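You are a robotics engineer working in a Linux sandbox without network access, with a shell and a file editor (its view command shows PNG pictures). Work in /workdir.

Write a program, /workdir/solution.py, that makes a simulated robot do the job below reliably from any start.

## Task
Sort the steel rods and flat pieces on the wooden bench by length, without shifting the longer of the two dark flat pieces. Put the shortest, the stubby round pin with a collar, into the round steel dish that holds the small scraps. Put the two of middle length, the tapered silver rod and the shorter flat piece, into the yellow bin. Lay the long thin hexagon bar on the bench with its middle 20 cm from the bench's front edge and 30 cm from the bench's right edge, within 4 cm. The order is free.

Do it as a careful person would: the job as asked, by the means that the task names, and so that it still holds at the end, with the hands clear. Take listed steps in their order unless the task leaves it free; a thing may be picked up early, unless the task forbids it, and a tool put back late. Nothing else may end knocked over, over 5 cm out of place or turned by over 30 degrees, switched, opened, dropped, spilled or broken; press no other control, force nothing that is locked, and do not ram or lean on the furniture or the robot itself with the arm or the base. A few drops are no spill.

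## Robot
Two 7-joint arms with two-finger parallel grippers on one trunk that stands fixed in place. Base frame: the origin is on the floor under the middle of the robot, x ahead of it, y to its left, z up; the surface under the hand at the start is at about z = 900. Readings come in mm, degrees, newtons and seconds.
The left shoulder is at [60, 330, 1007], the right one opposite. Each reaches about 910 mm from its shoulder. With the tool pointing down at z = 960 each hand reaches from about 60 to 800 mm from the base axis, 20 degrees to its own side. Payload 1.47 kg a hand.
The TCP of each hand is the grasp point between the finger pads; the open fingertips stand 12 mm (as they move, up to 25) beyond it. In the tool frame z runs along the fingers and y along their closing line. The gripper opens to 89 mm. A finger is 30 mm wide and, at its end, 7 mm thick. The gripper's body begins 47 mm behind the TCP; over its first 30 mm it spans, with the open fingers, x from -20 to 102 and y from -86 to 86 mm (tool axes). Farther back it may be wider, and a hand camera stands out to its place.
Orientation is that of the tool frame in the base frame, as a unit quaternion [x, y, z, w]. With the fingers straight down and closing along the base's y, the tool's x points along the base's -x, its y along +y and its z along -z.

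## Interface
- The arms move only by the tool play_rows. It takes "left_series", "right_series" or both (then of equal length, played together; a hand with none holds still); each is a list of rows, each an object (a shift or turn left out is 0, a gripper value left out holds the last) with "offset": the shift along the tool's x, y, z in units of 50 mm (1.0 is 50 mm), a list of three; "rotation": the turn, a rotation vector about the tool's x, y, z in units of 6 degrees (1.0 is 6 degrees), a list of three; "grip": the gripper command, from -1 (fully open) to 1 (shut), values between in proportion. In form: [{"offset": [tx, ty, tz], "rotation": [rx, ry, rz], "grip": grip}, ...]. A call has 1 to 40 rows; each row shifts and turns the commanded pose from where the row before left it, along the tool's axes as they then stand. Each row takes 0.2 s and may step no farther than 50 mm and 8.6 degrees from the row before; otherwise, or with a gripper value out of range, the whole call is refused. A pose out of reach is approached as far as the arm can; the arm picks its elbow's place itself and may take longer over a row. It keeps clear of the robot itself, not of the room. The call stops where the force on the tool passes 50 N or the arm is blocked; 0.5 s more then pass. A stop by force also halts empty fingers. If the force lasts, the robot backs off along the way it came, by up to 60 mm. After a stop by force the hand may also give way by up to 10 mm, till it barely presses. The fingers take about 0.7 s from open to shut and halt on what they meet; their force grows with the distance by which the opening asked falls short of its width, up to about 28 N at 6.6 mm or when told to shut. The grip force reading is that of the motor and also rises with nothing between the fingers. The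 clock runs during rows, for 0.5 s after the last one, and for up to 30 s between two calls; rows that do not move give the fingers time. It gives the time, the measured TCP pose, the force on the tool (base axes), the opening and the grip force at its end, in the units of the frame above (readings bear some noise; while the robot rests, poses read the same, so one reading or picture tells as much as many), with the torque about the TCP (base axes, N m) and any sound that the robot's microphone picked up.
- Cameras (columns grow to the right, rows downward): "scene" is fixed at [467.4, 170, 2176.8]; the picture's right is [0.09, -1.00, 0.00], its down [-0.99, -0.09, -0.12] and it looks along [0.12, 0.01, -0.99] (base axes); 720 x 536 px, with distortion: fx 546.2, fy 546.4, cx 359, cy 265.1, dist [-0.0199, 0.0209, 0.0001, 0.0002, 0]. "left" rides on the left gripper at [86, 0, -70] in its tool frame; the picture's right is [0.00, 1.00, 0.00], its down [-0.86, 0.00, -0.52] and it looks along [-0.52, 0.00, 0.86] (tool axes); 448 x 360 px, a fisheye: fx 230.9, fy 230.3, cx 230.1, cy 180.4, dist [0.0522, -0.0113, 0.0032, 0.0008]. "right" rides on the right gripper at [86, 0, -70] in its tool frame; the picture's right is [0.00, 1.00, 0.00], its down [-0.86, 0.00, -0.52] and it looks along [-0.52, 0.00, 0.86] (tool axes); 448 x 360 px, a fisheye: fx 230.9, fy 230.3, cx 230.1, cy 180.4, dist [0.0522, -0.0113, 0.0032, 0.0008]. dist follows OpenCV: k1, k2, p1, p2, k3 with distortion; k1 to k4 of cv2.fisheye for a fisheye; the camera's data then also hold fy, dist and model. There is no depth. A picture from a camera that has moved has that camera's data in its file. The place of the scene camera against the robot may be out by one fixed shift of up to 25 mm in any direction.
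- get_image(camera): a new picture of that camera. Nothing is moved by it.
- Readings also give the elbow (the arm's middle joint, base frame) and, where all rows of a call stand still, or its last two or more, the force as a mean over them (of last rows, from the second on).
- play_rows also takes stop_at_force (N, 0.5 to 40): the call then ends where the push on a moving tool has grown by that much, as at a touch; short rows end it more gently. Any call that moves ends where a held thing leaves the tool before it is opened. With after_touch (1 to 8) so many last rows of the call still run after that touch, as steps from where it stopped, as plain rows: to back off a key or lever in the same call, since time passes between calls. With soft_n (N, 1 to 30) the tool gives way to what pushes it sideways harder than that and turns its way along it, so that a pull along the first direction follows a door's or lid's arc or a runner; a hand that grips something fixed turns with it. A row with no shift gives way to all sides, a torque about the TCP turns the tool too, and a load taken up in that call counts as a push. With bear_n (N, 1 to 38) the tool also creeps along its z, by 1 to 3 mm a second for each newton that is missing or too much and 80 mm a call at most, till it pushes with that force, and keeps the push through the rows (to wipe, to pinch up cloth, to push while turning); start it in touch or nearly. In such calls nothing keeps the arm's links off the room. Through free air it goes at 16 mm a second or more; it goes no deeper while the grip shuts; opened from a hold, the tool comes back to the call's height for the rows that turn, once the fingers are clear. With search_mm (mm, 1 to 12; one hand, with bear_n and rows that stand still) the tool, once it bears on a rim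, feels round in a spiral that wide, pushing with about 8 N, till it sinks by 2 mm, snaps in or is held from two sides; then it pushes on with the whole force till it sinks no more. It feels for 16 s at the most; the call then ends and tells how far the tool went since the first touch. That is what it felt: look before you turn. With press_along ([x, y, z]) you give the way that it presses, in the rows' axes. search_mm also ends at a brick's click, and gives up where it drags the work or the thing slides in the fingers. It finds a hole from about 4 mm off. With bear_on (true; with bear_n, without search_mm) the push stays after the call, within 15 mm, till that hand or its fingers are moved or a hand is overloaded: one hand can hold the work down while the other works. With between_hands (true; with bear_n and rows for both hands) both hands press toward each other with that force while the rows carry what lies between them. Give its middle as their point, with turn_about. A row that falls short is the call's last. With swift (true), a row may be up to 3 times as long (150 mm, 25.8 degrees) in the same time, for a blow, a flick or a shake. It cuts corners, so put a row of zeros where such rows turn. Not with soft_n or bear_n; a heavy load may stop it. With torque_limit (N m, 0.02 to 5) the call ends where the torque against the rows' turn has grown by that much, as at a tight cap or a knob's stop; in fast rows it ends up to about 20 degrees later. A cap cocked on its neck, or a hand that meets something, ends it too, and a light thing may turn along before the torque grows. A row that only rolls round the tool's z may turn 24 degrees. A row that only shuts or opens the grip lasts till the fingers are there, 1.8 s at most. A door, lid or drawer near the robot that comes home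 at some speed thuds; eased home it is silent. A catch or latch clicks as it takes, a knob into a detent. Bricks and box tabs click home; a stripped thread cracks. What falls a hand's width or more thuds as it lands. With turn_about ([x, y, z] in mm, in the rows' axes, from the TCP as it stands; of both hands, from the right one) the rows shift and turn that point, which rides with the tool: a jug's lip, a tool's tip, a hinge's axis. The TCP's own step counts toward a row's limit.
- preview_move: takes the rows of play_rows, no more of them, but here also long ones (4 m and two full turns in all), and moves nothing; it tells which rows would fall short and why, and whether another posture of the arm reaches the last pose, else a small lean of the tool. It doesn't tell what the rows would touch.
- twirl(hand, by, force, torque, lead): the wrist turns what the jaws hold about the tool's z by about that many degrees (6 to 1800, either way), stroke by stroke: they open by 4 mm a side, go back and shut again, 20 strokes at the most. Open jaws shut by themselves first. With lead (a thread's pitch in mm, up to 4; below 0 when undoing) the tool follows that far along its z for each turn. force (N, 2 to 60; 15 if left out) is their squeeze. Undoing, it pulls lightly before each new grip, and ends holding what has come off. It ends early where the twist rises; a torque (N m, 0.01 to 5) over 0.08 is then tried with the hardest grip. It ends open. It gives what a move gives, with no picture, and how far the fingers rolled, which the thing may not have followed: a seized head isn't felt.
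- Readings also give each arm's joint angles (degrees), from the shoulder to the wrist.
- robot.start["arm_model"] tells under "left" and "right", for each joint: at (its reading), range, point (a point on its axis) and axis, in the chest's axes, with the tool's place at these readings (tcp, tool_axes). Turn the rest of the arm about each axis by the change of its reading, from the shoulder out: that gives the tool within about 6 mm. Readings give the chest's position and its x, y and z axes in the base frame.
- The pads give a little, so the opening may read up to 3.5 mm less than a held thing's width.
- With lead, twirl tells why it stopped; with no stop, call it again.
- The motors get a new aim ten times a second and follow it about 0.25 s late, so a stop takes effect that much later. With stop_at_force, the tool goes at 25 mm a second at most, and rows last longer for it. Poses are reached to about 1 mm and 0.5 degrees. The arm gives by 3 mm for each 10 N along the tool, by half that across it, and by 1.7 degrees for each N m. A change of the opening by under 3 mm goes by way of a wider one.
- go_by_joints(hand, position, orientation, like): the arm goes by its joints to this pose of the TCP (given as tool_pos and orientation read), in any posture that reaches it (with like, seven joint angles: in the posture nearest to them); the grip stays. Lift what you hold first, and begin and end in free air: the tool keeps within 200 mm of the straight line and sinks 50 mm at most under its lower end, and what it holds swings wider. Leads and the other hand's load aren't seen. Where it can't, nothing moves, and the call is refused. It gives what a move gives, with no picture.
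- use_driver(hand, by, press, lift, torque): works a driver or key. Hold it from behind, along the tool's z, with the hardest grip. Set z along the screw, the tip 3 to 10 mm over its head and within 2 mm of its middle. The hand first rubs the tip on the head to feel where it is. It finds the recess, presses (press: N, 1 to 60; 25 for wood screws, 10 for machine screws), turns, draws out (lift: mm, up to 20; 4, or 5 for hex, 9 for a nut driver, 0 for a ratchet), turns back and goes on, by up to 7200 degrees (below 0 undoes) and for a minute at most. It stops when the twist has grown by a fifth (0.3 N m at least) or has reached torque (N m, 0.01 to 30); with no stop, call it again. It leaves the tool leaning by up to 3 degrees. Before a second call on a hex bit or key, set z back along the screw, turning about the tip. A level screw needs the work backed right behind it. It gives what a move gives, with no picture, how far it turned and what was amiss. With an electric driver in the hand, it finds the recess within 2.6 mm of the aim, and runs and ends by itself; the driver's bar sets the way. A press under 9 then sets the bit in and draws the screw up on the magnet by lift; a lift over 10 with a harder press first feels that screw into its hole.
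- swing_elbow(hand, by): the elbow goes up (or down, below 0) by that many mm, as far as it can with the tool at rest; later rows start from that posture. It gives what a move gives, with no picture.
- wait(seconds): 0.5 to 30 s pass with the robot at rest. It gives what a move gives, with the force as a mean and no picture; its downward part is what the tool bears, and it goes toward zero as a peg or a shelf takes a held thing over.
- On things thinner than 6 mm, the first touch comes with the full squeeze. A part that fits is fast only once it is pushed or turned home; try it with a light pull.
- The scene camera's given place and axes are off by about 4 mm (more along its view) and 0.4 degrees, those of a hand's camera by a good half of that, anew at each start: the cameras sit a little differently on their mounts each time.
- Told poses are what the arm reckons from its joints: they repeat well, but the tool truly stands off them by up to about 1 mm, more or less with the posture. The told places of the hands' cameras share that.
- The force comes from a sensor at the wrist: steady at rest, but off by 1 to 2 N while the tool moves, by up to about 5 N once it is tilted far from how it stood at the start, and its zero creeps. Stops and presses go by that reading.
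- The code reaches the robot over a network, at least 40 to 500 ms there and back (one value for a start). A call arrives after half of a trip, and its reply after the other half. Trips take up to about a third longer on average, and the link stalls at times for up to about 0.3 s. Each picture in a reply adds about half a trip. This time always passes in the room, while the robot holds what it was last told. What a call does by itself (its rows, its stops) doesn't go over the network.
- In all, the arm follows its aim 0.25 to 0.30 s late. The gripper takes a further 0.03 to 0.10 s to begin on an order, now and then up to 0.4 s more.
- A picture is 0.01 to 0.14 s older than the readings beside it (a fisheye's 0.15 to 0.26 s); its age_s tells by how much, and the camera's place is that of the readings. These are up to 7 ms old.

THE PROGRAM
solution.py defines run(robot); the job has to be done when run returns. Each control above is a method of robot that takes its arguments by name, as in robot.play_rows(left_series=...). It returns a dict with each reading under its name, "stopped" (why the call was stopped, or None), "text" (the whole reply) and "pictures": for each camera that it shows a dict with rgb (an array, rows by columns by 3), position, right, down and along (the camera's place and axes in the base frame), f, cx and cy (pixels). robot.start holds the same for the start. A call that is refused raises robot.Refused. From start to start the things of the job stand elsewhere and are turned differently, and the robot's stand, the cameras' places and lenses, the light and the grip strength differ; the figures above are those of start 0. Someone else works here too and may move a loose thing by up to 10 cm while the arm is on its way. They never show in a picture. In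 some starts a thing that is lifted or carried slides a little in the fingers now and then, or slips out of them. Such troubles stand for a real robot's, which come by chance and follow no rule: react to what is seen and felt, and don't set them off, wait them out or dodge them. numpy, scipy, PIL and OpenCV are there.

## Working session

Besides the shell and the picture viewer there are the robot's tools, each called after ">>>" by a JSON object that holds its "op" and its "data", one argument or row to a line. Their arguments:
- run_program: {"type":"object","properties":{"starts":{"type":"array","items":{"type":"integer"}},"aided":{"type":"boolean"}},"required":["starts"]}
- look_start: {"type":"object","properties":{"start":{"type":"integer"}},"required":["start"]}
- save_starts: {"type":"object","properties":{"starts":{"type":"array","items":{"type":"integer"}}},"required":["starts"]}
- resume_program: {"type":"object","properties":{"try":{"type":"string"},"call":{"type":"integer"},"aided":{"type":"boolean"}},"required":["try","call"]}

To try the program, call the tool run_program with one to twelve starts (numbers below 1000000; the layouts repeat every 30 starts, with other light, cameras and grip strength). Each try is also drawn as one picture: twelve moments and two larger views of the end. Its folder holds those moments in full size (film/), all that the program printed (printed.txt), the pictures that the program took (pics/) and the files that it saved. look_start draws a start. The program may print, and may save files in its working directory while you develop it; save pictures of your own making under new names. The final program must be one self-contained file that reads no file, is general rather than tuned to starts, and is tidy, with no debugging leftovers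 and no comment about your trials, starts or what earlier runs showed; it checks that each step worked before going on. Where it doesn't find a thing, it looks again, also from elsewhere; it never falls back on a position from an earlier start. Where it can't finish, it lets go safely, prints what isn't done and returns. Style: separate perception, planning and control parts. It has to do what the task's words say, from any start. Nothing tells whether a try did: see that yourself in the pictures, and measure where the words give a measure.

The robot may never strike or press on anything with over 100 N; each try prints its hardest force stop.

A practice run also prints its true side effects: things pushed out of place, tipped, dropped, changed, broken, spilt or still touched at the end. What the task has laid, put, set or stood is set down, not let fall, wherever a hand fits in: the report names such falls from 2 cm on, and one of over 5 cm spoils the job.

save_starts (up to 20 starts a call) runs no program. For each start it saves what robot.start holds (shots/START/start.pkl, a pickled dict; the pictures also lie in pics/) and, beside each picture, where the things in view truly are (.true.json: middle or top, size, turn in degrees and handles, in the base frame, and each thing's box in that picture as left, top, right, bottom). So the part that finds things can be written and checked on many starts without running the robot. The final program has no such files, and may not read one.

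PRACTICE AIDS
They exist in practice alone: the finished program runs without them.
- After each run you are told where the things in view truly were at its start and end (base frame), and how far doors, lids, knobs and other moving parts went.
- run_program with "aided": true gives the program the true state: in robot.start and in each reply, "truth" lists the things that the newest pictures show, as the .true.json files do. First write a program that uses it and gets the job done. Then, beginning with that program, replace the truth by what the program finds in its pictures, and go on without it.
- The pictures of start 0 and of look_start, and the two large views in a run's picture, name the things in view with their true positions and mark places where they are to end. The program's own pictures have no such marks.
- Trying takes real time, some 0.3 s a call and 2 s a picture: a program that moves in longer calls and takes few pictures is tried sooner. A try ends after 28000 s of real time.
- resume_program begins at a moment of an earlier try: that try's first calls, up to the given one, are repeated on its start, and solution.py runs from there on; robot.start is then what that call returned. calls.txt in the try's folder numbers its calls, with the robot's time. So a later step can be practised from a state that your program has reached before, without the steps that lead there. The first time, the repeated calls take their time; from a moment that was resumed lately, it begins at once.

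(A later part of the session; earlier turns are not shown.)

View /workdir/runs/040_start202/film.png

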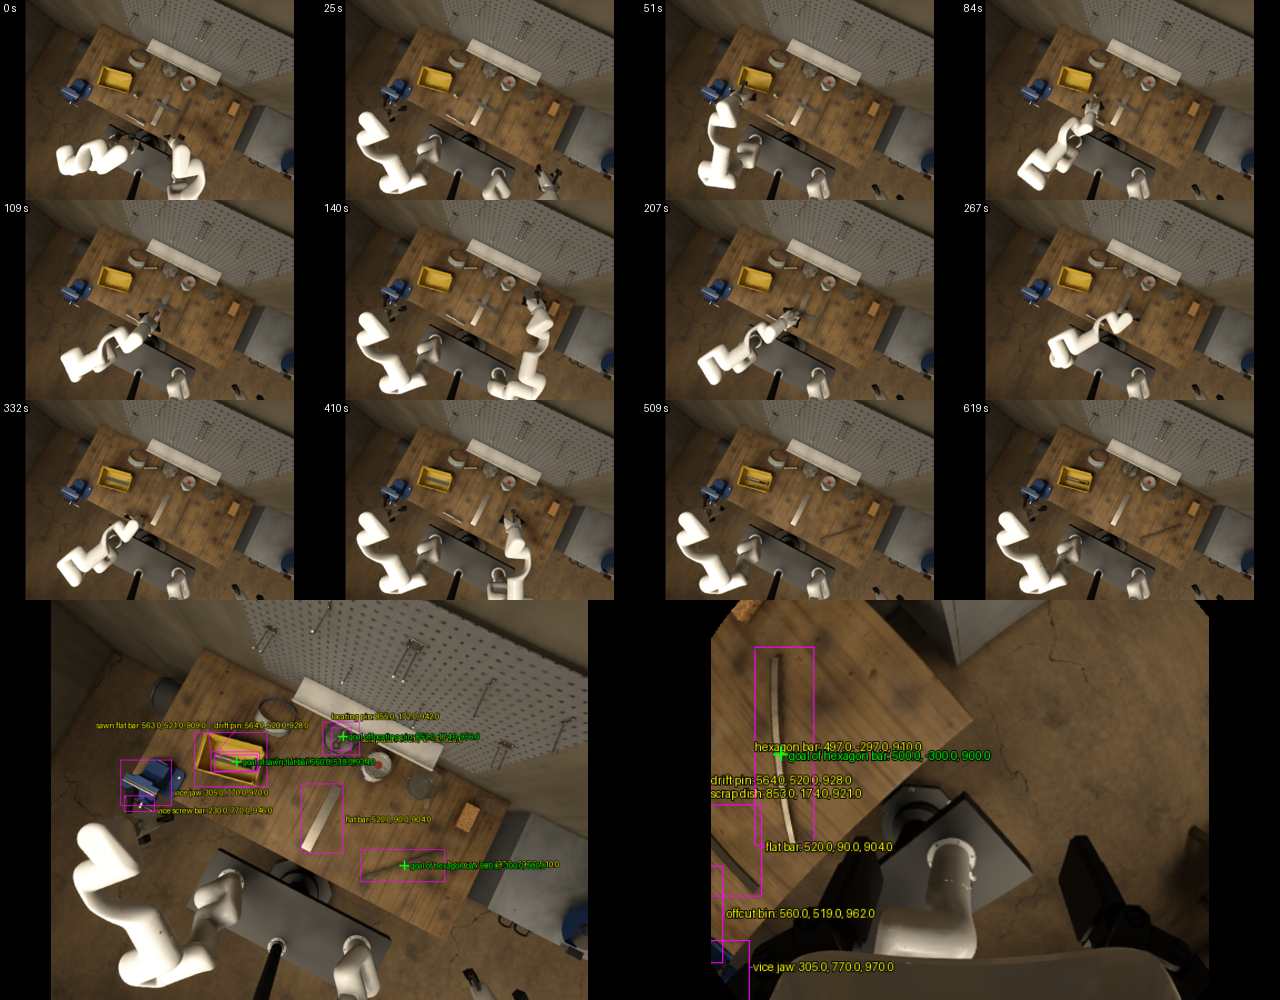

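View /workdir/runs/040_start203/film.png

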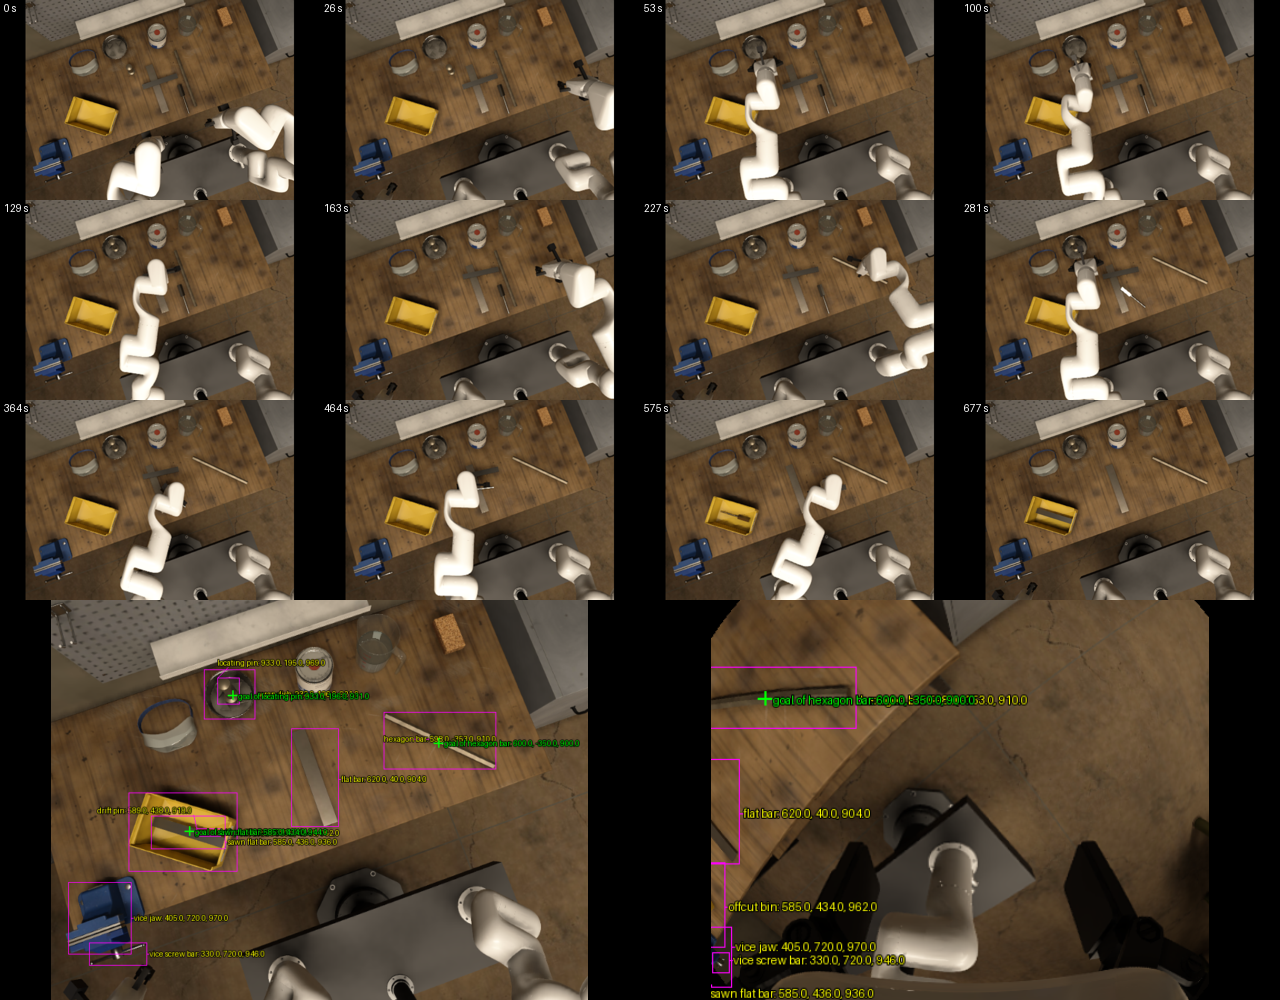

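```bash
cd /workdir; sed -n 420,900p solution.py
```

```text
                plane = (rays / np.maximum(rays @ middle, 0.05)[:, None]) @ self.axes[:2].T
                ring = corners[cv2.convexHull(plane.astype(np.float32), returnPoints=False)[:, 0]]
                border = np.linspace(ring, np.roll(ring, -1, axis=0), 12, axis=1).reshape(-1, 3)
                cv2.fillPoly(mask, [self.pixels(border).round().astype(np.int32)], 0.0)
        return self.open * cv2.erode(mask, np.ones((2 * margin + 1,) * 2))

    def adjust(self, error):
        """Take out the error of the camera's mount, and mask the hand and the picture's dark rim."""
        self.eye = self.told_eye - self.tool[:3, :3] @ error
        inner = np.zeros_like(self.open)
        cv2.circle(inner, np.round(self.centre).astype(int), round(1.08 * self.focal[0]), 1.0, -1)
        self.open = np.pad(inner[4:-4, 4:-4], 4)
        self.open = self.without([carry(self.tool, part) for part in hand_parts(self.width)], 3)


def middle_of(name, pose):
    return carry(pose, OUTLINES[name].middle[None])[0]


def posture_of(name, pose):
    return POSTURES[name][0 if upright(pose) else -1]


def pivot_of(name, pose):
    """A level frame in the middle of a thing, with x along it."""
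    return shift(middle_of(name, pose)) @ turn(Z, bearing(long_axis(name, pose)))


def layer_of(name):
    return "yellow" if name == BIN else "steel"


def nudge(amounts):
    """The pose of a small shift and turn, given as six numbers."""
    pose = shift(amounts[:3])
    pose[:3, :3] = Rotation.from_rotvec(amounts[3:], degrees=True).as_matrix()
    return pose


class Match:
    """The edges that a thing would show at a pose, and the contrast found across them."""

    STEP = 0.75     # pixels between the samples across an edge

    def __init__(self, outline, pose, views, others=(), layer="steel", reach=4.0):
        count = round(reach / self.STEP)
        across = np.arange(-count - 6, count + 7) * self.STEP
        self.pose, self.offsets, self.seen = pose, across[6:-6], []
        tones, lengths = [np.zeros((0, len(across), 3))], [[]]
        for view in views:
            if not sample(view.open, view.pixels(carry(pose, outline.points[::12]))).any():
                continue
            points, steps, weights = outline.edges(local(pose, view.eye))
            points, steps = carry(pose, points), steps @ pose[:3, :3].T
            pixels = view.pixels(points)
            along = view.pixels(points + steps) - pixels
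            normals = unit(along[:, ::-1] * (1, -1))
            shown = sample(view.open, pixels) > 0.5
            if layer == "yellow":       # a colour shows the silhouette only
                around = view.without([carry(pose, part) for part in outline.parts], 0)
                shown &= np.maximum(*(sample(around, pixels + side * normals) for side in (-1.5, 1.5))) > 0.5
            for other, where in others:
                shown[shown] = ~other.hides(local(where, view.eye), local(where, points[shown]))
            if shown.any():
                points, pixels, normals = points[shown], pixels[shown], normals[shown]
                tones.append(sample(view.layers[layer], pixels[:, None] + across[:, None] * normals[:, None]))
                lengths.append(weights[shown] * np.linalg.norm(along[shown], axis=1))
                self.seen.append((view, points, pixels, normals))
        tones, self.lengths = np.vstack(tones), np.concatenate(lengths)
        contrast = np.linalg.norm(tones[:, 4:, :2] - tones[:, :-4, :2], axis=2)
        peaked = (contrast / (ndimage.maximum_filter1d(contrast, 7, axis=1) + 1e-6))[:, 4:-4] ** 4
        # The soft edge of a shadow has as much contrast just beside it.
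        crisp = np.clip(contrast[:, 4:-4] - np.minimum(contrast[:, :-8], contrast[:, 8:]), 0, None) / 0.7
        plausible = np.minimum(tones[:, 8:-4, 2], tones[:, 4:-8, 2]) > -0.5
        self.evidence = plausible * peaked * crisp ** 2 / (1 + crisp ** 2)
        self.length = self.lengths.sum()
        in_place = self.evidence[:, np.abs(self.offsets) < 1.0].max(axis=1)
        self.support = in_place @ self.lengths / (self.length + 1e-6)

    def correction(self, pivot, play, done):
        """The small move about a pivot that lays the edges best on the contrast. Play is the
        usual size of each of its six parts, of which some is already done."""
        moves = np.array([pivot @ nudge(amounts) @ inverse(pivot) for amounts in 0.1 * np.eye(6)])
        rates = 10 * np.vstack([((view.pixels(carry(moves, points)) - pixels) * normals).sum(axis=2).T
                                for view, points, pixels, normals in self.seen])
        stiffness, amounts = 1 / (np.square(play) + 1e-6), np.zeros(6)
        for spread in np.geomspace(self.offsets[-1] / 2, 1.0, 8):
            likely = self.evidence * np.exp(-0.5 * ((self.offsets - (rates @ amounts)[:, None]) / spread) ** 2)
            total = likely.sum(axis=1) + 1e-9
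            weights = total / (total + 0.5) * self.lengths / (40 * spread)
            amounts = np.linalg.solve(rates.T @ (weights[:, None] * rates) + np.diag(stiffness),
                                      rates.T @ (weights * (likely @ self.offsets) / total) - stiffness * done)
        return amounts


def fit(outline, pose, pivot, play, views, others=(), layer="steel", reaches=(9, 5, 4)):
    """Move a pose, within its play about a pivot, until the outline lies on the edges seen."""
    held, done = inverse(pivot) @ pose, np.zeros(6)
    for reach in reaches:
        match = Match(outline, pivot @ nudge(done) @ held, views, others, layer, reach)
        if not match.seen:
            return match
        done += match.correction(pivot @ nudge(done), play, done)
    return Match(outline, pivot @ nudge(done) @ held, views, others, layer)


def edge_field(tones):
    """Edges of an image as vectors at twice their angle, so that their sense does not count."""
    dx, dy = (np.atleast_3d(cv2.Sobel(tones, cv2.CV_32F, *order) / 4) for order in ((1, 0), (0, 1)))
    field = np.dstack([(dx * dx - dy * dy).sum(axis=2), (2 * dx * dy).sum(axis=2)])
    return field / (1 + np.linalg.norm(field, axis=2, keepdims=True))


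class Chart:
    """Views laid onto level planes over a patch of the bench, to search it as from above."""

    CELL = 3.0

    def __init__(self, views, low, high):
        self.views = views
        xs, ys = (np.arange(a, b, self.CELL) for a, b in zip(low[:2], high[:2]))
        self.places = np.dstack([*np.meshgrid(xs, ys), np.full((len(ys), len(xs)), BENCH_Z)])

    def level(self, height, layer, masks):
        """Edge field and colour at a height, as the mean of the views, where their masks are open."""
        total = np.zeros(self.places.shape[:2] + (4,), np.float32)
        points = self.places + height * Z
        for view, mask in zip(self.views, masks):
            pixels = view.pixels(points)
            tones = sample(view.layers[layer], pixels)
            weights = unit(view.eye - points)[..., 2:] ** 3 * (sample(mask, pixels) > 0.5)[..., None]
            total += weights * np.dstack([edge_field(tones[..., :2]), tones[..., 2:].clip(0), np.ones_like(weights)])
        total[..., 2] -= 0.3 * total[..., 3]
        return total[..., :3] / (total[..., 3:] + 0.15)

    def stencil(self, corners, size):
        """What the chart shows of a convex part: its edge field, and colour within but not around."""
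        inside = np.zeros((3 * size, 3 * size), np.float32)
        outline = cv2.convexHull((corners[:, :2] * 3 / self.CELL + 3 * (size // 2) + 1).round().astype(np.int32))
        inside = cv2.resize(cv2.fillConvexPoly(inside, outline, 1.0), (size, size), interpolation=cv2.INTER_AREA)
        return np.dstack([edge_field(2 * blur(inside, 0.8)), 2 * (inside - blur(inside, 3.0))])

    def guesses(self, name, posture, masks, count):
        """The likeliest places and turns of a thing, as poses on the bench top."""
        outline = OUTLINES[name]
        levels = {height: self.level(height, layer_of(name), masks) for height, _ in posture.levels}
        size = 2 * int(np.linalg.norm(carry(posture.rest, outline.points)[:, :2], axis=1).max() / self.CELL + 8) + 1
        yaws, scores = np.arange(0, posture.span, 540 / outline.radius), []
        for yaw in yaws:
            stencils = dict.fromkeys(levels, 0)
            for height, chosen in posture.levels:
                corners = carry(turn(Z, yaw) @ posture.rest, np.vstack([outline.parts[i] for i in chosen]))
                stencils[height] = stencils[height] + self.stencil(corners, size)
            scores.append(sum(cv2.matchTemplate(np.pad(levels[height], ((size // 2,) * 2,) * 2 + ((0, 0),)),
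                                                stencils[height], cv2.TM_CCORR) for height in levels))
        scores = np.array(scores)
        peaks = np.argwhere(scores == ndimage.maximum_filter(scores, (7, 9, 9), mode="wrap"))
        peaks = peaks[np.argsort(-scores[tuple(peaks.T)])[:count]]
        return [shift(self.places[row, column]) @ turn(Z, yaws[i]) for i, row, column in peaks]


class Sight:
    """Keeps the layout up to date from the pictures of the hands' cameras."""

    FINGERTIPS = Outline(*hand_parts(FULL_OPENING)[:2], spacing=1.5)
    CHANCE = 0.40       # support that edges of other things may give
    FAMILIAR = 0.06     # support that is added for a thing where it last was
    SURE = 1.8          # least significance for a thing to count as seen
    HINT = 0.32         # support that is worth a finer search
    UNUSUAL = 0.5       # significance that counts against a pin that leans on something

    def __init__(self, layout):
        self.layout = layout
        self.mount_errors = {"left": [], "right": []}

    def view(self, picture, side, tool, width):
        """Prepare a picture. Where it shows the open fingers, they tell how its camera sits."""
        view, errors = View(picture, side, tool, width), self.mount_errors[side]
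        if width > FULL_OPENING - 1.5:
            match = fit(self.FINGERTIPS, tool, tool, (3, 3, 3, 0, 0, 0), [view], reaches=(12, 6, 4))
            errors.append(local(tool, match.pose[:3, 3]))
        self.adjust([view])
        return view

    def adjust(self, views):
        for view in views:
            view.adjust(np.median(self.mount_errors[view.side] or [np.zeros(3)], axis=0))

    def find_bench(self, views):
        """The front and the right edge are the innermost long lines on these sides."""
        def innermost(places, strengths):
            last = np.flatnonzero(strengths >= max(0.5 * strengths.max(), 0.25))
            return places[last[-1]] - 1.5 * Chart.CELL if len(last) else None

        chart = Chart(views, (60, -1000), (850, 600))
        lines = chart.level(0, "steel", [view.open for view in views])[..., 0]
        xs, ys = chart.places[0, :, 0], chart.places[:, 0, 1]
        front = innermost(xs[xs < 550], np.median(lines[ys > -500][:, xs < 550], axis=0))
        if front is None:
            return False
        along = (xs > front + 10) & (xs < front + 320)
        right = innermost(ys[ys < -480], -lines[ys < -480][:, along].mean(axis=1))
        if right is not None:
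            self.layout.corner = np.array([front, right, BENCH_Z])
        return right is not None

    def known(self, but=None):
        return [(OUTLINES[name], pose) for name, pose in self.layout.poses.items() if name != but]

    def merit(self, match):
        return (match.support - self.CHANCE) * match.length

    def significance(self, match, familiar=False):
        return (match.support + familiar * self.FAMILIAR - self.CHANCE) * np.sqrt(match.length)

    def possible(self, name, pose):
        """Whether a thing could be there: over the bench, and not within another one."""
        shape = SHAPES[name]
        core = carry(pose, (shape.skin() + np.roll(shape.skin(), 2, axis=0)) / 2)
        x, y, _ = middle_of(name, pose) - self.layout.corner
        overlaps = [SHAPES[other].distance(local(where, core)) < -1
                    for other, where in self.layout.poses.items() if other not in (name, BIN, DISH)]
        return 0 < x < BENCH_DEPTH and y > 0 and np.any(overlaps or [[False]], axis=0).mean() < 0.2

    def perches(self, name):
        """Poses in which a chart would not show a piece: in its container, or the rod along a flat piece."""
        known, postures = self.layout.poses, POSTURES[name]
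        if name == PIN and DISH in known:
            floor = known[DISH] @ shift(DISH_FLOOR * Z)
            yield from (floor @ shift((x, y, 0)) for x, y in product((-20, 0, 20), repeat=2))
            yield from (floor @ shift(5 * Z) @ turn(Z, yaw) @ postures[1].rest for yaw in range(0, 360, 20))
        if name in (SHORT_FLAT, ROD) and BIN in known:
            for (y, yaw), facing in product([(y, 0) for y in range(-48, 49, 16)] + [(0, -18), (0, 18)],
                                            range(0, postures[0].span, 180)):
                yield known[BIN] @ shift((0, y, BIN_FLOOR)) @ turn(Z, yaw + facing) @ postures[0].rest
        for flat in (SHORT_FLAT, LONG_FLAT) if name == ROD else ():
            for along, facing in product((-20, 0, 20), (0, 180)) if flat in known else ():
                yield known[flat] @ shift((along, 0, SHAPES[flat].high[2])) @ turn(Z, facing) @ postures[0].rest

    def note(self, name, pose):
        """Record where a thing is. A piece that is nearly flat on the ground, or sunk into it,
        lies flat on it."""
        posture, pivot = posture_of(name, pose), pivot_of(name, pose)
        ground = (*pivot[:2, 3], self.layout.ground(pivot[:3, 3]))
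        flat = shift(ground) @ turn(Z, bearing(pivot[:3, 0])) @ posture.rest
        nearly = pose[2, 3] - flat[2, 3] < 5 and apart(flat, pose)[1] < 3
        self.layout.poses[name] = flat if posture.play == LYING and nearly else pose

    def leanings(self, pose):
        """The ways in which the pin may lean on the rim of the dish close to a lying pose. Each
        is the slope at which its middle sinks lowest."""
        along, slopes = np.arange(-55, 55, 2.0), np.radians(np.arange(-45, 46, 3))[:, None]
        radius = np.interp(along, (-47, -43, 32, 34), (COLLAR, 12.5, 12.5, 18))
        pivot = pivot_of(PIN, pose)
        pivot[2, 3] = BENCH_Z
        for x, y, yaw, facing in product((-14, 0, 14), range(-16, 17, 8), range(-16, 17, 8), (0, 180)):
            place = pivot @ shift((x, y, 0)) @ turn(Z, yaw + facing)
            plan = local(self.layout.poses[DISH], carry(place, (along * np.cos(slopes))[..., None] * X))
            beyond = np.hypot(plan[..., 0], plan[..., 1]) - SHAPES[DISH].high[0]
            over_rim = (np.abs(beyond) < radius) * (DISH_RIM + np.sqrt(np.clip(radius ** 2 - beyond ** 2, 0, None)))
            middles = (np.maximum(radius + DISH_FLOOR * (beyond < 0), over_rim) - along * np.sin(slopes)).max(axis=1)
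            slope = np.degrees(slopes[middles.argmin(), 0])
            if abs(slope) > 5:
                yield place @ shift(middles.min() * Z) @ turn(Y, 90 - slope) @ shift(-55 * Z)

    def buried(self, name, pose):
        """Whether a piece would lie in the bin, out of sight under another one."""
        above = [other for other in PIECES if other != name and self.layout.inside(other, BIN)
                 and self.layout.poses[other][2, 3] > pose[2, 3]]
        return bool(above) and self.layout.container(pose[:3, 3]) == BIN

    def matches(self, name, starts, views, before=None):
        """Fits from starts (pose, pivot, play) that could be true, with their significance, the best first."""
        found, reaches = [], (22, 9, 4) if name == BIN else (9, 5, 4)
        for pose, pivot, play in starts:
            match = fit(OUTLINES[name], pose, pivot, play, views, self.known(but=name), layer_of(name), reaches)
            if match.length > 150 and (pose is before or self.possible(name, match.pose)):
                sloping = name == PIN and 0.15 < abs(match.pose[2, 2]) < 0.8
                found.append((self.significance(match, familiar=pose is before) - self.UNUSUAL * sloping, match))
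        return sorted(found, key=lambda entry: -entry[0])

    def locate(self, name, chart):
        """Look for a thing on a chart and where it last was; note where it is, or forget it."""
        solids = [carry(pose, part) for other, pose in self.known(but=name) if not other.hollow for part in other.parts]
        masks = [view.without(solids, 2) for view in chart.views]
        starts = [(place @ variant @ posture.rest, place, posture.play) for posture in POSTURES[name]
                  for rank, place in enumerate(chart.guesses(name, posture, masks, 8))
                  for variant in [np.eye(4)] + posture.variants * (rank < 4)]
        before = self.layout.poses.pop(name, None)
        starts += [(pose, pivot_of(name, pose), np.multiply(posture_of(name, pose).play, 0.5))
                   for pose in [*self.perches(name), before] if pose is not None]
        found = self.matches(name, starts, chart.views, before)
        if name == PIN and DISH in self.layout.poses:
            by_the_dish = [match.pose for _, match in found if match.support > self.HINT and not upright(match.pose)
                           and apart(pivot_of(PIN, match.pose), self.layout.poses[DISH])[0] < 150]
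            starts = [(pose, pivot_of(PIN, pose), LEANING) for hint in by_the_dish[:1] for pose in self.leanings(hint)]
            found += self.matches(PIN, starts, chart.views)
        significance, best = max(found, key=lambda entry: entry[0], default=(0, None))
        if significance > self.SURE:
            self.note(name, best.pose)
        elif before is not None and self.buried(name, before):
            self.layout.poses[name] = before

    def survey(self, views):
        """Find all things anew."""
        self.adjust(views)
        chart = Chart(views, self.layout.corner - 10, self.layout.corner + (BENCH_DEPTH - 8, BENCH_LENGTH, 0))
        for name in POSTURES:
            self.locate(name, chart)
        self.map_clutter(views)

    def in_place(self, view, name, load):
        """Whether the bin or the dish, partly hidden by the load, still stands where it did; if so,
        a close view tells its place more exactly."""
        before = self.layout.poses[name]
        others = self.known(but=name) + [(OUTLINES[load.name], view.tool @ load.hold)]
        match = fit(OUTLINES[name], before, pivot_of(name, before), (3, 3, 0, 0, 0, 1.5), [view], others,
                    layer_of(name), reaches=(12, 6, 4))
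        still = match.support > self.CHANCE and apart(match.pose, before)[0] < 9
        if still:
            self.layout.poses[name] = match.pose
        return still

    def confirm(self, view, name):
        """Whether a piece still is where it was rather than along or beside that place; if so,
        a close view tells its place more exactly."""
        before = self.layout.poses[name]
        pivot, found = pivot_of(name, before) if name == PIN else before, []
        offsets = [x * X for x in range(-98, 99, 14)] + [y * Y for y in (-30, -20, -10, -4, 4, 10, 20, 30)]
        for offset in offsets:
            start = pivot @ shift(offset)
            match = fit(OUTLINES[name], start @ inverse(pivot) @ before, start, (4, 5, 0.7, 0, 0.3, 3), [view],
                        self.known(but=name), reaches=(12, 6, 4))
            distance, angle = apart(match.pose, before)
            familiar = distance < 9 and angle < 4
            found.append((self.merit(match) + familiar * self.FAMILIAR * match.length - distance / 2, familiar, match))
        _, familiar, match = max(found, key=lambda entry: entry[0])
        still = familiar and match.support > self.CHANCE and match.length > 200
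        if still:
            self.layout.poses[name] = match.pose
        return still

    def in_hand(self, view, load):
        """How the load sits now. It counts as having slid along or swung between the pads only
        if that explains the picture much better."""
        name, slack = load.name, PIN_SLACK if load.name == PIN else BAR_SLACK
        pads = shift((0, 0, 12.0 if name == PIN else load.hold[2, 3]))
        along = long_axis(name, load.hold) * (1, 0, 1)

        def tried(slide, swing, play=slack.play):
            hold = pads @ turn(Y, swing) @ inverse(pads) @ shift(slide * along) @ load.hold
            return fit(OUTLINES[name], view.tool @ hold, view.tool @ pads, play, [view], reaches=(14, 6, 4))

        def plausibility(match):
            return self.significance(match) - np.dot(slack.doubts, apart(match.pose, view.tool @ load.hold))

        best = max((tried(slide, swing) for slide, swing in product(slack.slides, slack.swings)), key=plausibility)
        changed = plausibility(best) > 0 and best.support - tried(0, 0, (2, 1, 2, 1, 1, 1)).support > slack.gain
        return load._replace(hold=inverse(view.tool) @ best.pose) if changed else load

    def map_clutter(self, views):
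        """Whatever else stands on the bench fills the space where no view shows bare wood."""
        cell, origin = 10.0, self.layout.corner
        points = origin + cell * np.moveaxis(np.indices((66, 150, 27)), 0, -1)
        bare, strange = np.zeros((2, *points.shape[:3]), bool)
        solids = [carry(pose, part) for outline, pose in self.known() for part in outline.parts]
        for view in views:
            pixels = view.pixels(points)
            shown = sample(view.without(solids, 3), pixels) > 0.5
            wooden = np.abs(sample(blur(view.warmth, 1.5), pixels)) < 0.15
            bare |= shown & wooden
            strange |= shown & ~wooden
        filled = strange & ~bare
        off_the_wall = points[..., 0, 0] < origin[0] + BENCH_DEPTH - 30
        footprints = ndimage.binary_opening(filled[:, :, :3].all(axis=2) & off_the_wall, np.ones((3, 3)))
        filled &= ndimage.binary_dilation(footprints, iterations=2)[..., None] & (points[..., 2] < BENCH_Z + 155)
        distances = ndimage.distance_transform_edt(~filled) * cell - cell / 2 if filled.any() else None
        self.layout.clutter = None if distances is None else (origin, cell, distances)


# ======================================================================================
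# Planning
# ======================================================================================

WANTED_ROOM = np.array([8.0, 15.0, 20.0, 35.0, 8.0])    # by group of spheres
TRAVEL_ROOM, EDGE_ROOM, LIFT = 30.0, 100.0, 40.0
CRUISE_Z = BENCH_Z + BIN_RIM + 35       # over the loose things, wherever someone has put them
SIDES = {"left": 1, "right": -1}
GOALS = {PIN: DISH, SHORT_FLAT: BIN, ROD: BIN, HEX_BAR: None}
NUDGE_LEAN, NUDGE_BACK, NUDGE_OUT = 8.0, 7.0, 4.0

Load = namedtuple("Load", "name hold width")            # hold: the piece's pose in the tool frame
Grasp = namedtuple("Grasp", "hover tool opening load cost")
Placing = namedtuple("Placing", "path opening way_out cost")    # path: from hovering to resting
Route = namedtuple("Route", "out across joints into")   # straight out, across by the joints, straight in
Plan = namedtuple("Plan", "side grasp final cost")      # final: goal, not a stop on the way


def close(a, b):
    distance, angle = apart(a, b)
    return distance < 14 and angle < 7


def alike(name, a, b):
    """Whether two poses of a piece offer much the same grasps."""
    return np.linalg.norm(a[:3, 3] - b[:3, 3]) < 60 and long_axis(name, a) @ long_axis(name, b) > 0.85


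def edgeways(load):
    return load.width == EDGEWAYS.width


def detour(pose, near):
    if near is None or close(pose, near):
        return 0.0
    return 0.8 + apart(pose, near)[1] / 300


def rest_pose(side):
    return tool_pose((270, 560 * SIDES[side], 1220), 40 * SIDES[side], 10)


def survey_row(x, height, tilt, variant):
    """Tool poses that hold the cameras over a line along the bench, each turned halfway from
    ahead to outward. The variants stand a little apart."""
    dx, dy = ((0, 0), (-35, 50), (-15, -50))[variant % 3]
    row = []
    for side, y in (("left", 150), ("left", 460), ("right", -150), ("right", -450)):
        eye = np.array([x + dx, y + dy, BENCH_Z + height])
        heading = bearing(eye - 330 * SIDES[side] * Y) / 2
        row.append((side, tool_pose(eye, heading, tilt) @ shift(-CAMERA_MOUNT)))
    return row


class Arm:
    """Joint model of one arm. It works with the elbow up, the third joint at zero."""

    LINK_RADII = np.array([60, 60, 60, 62, 60, 52, 46, 44, 48, 48], float)

    def __init__(self, start, side):
        model = start["arm_model"][side]
        chest = shift(start["chest position"])
        chest[:3, :3] = np.array(start["chest axes"]).T
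        self.reference = np.array(model["at"])
        self.points = carry(chest, np.array(model["point"]))
        self.axes = unit(np.array(model["axis"]) @ chest[:3, :3].T)
        tool = shift(model["tcp"])
        tool[:3, :3] = Rotation.from_matrix(np.array(model["tool_axes"]).T).as_matrix()
        self.tool = chest @ tool
        self.shoulder = self.points[0]
        self.sense = np.sign(self.axes[0, 2])

    def chain(self, joints):
        """Tool poses, joint points and joint axes for rows of joint angles."""
        moved = np.tile(np.eye(4), (len(joints), 1, 1))
        points, axes = [], []
        for point, axis, angle in zip(self.points, self.axes, np.radians(joints - self.reference).T):
            points.append(moved[:, :3, :3] @ point + moved[:, :3, 3])
            axes.append(moved[:, :3, :3] @ axis)
            cross = np.cross(np.eye(3), axis)
            step = np.tile(np.eye(4), (len(joints), 1, 1))
            step[:, :3, :3] += (np.sin(angle)[:, None, None] * cross
                                + (1 - np.cos(angle))[:, None, None] * (cross @ cross))
            step[:, :3, 3] = point - step[:, :3, :3] @ point
            moved = moved @ step
        return moved @ self.tool, np.stack(points, axis=1), np.stack(axes, axis=1)

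    def solve(self, tools):
        """Joint angles for tool poses, and whether each is reached well within the limits."""
        azimuth = bearing(tools[:, :3, 3] - 245 * tools[:, :3, 2] - self.shoulder)
        joints = np.tile([0.0, 10, 0, 85, 0, 60, 0], (len(tools), 1))
        joints[:, 0] = self.sense * azimuth
        joints[:, 6] = -self.sense * wrapped(bearing(tools[:, :3, 1]) + 90 - azimuth)
        free, busy = [0, 1, 3, 4, 5, 6], np.arange(len(tools))
        for _ in range(25):
            reached, points, axes = self.chain(joints[busy])
            twist = Rotation.from_matrix(tools[busy, :3, :3] @ reached[:, :3, :3].transpose(0, 2, 1))
            error = np.hstack([tools[busy, :3, 3] - reached[:, :3, 3], 200 * twist.as_rotvec()])
            columns = np.dstack([np.cross(axes, reached[:, None, :3, 3] - points), 200 * axes])[:, free]
            step = np.linalg.solve(columns @ columns.transpose(0, 2, 1) + 9 * np.eye(6),
                                   columns @ error[..., None])[..., 0]
```

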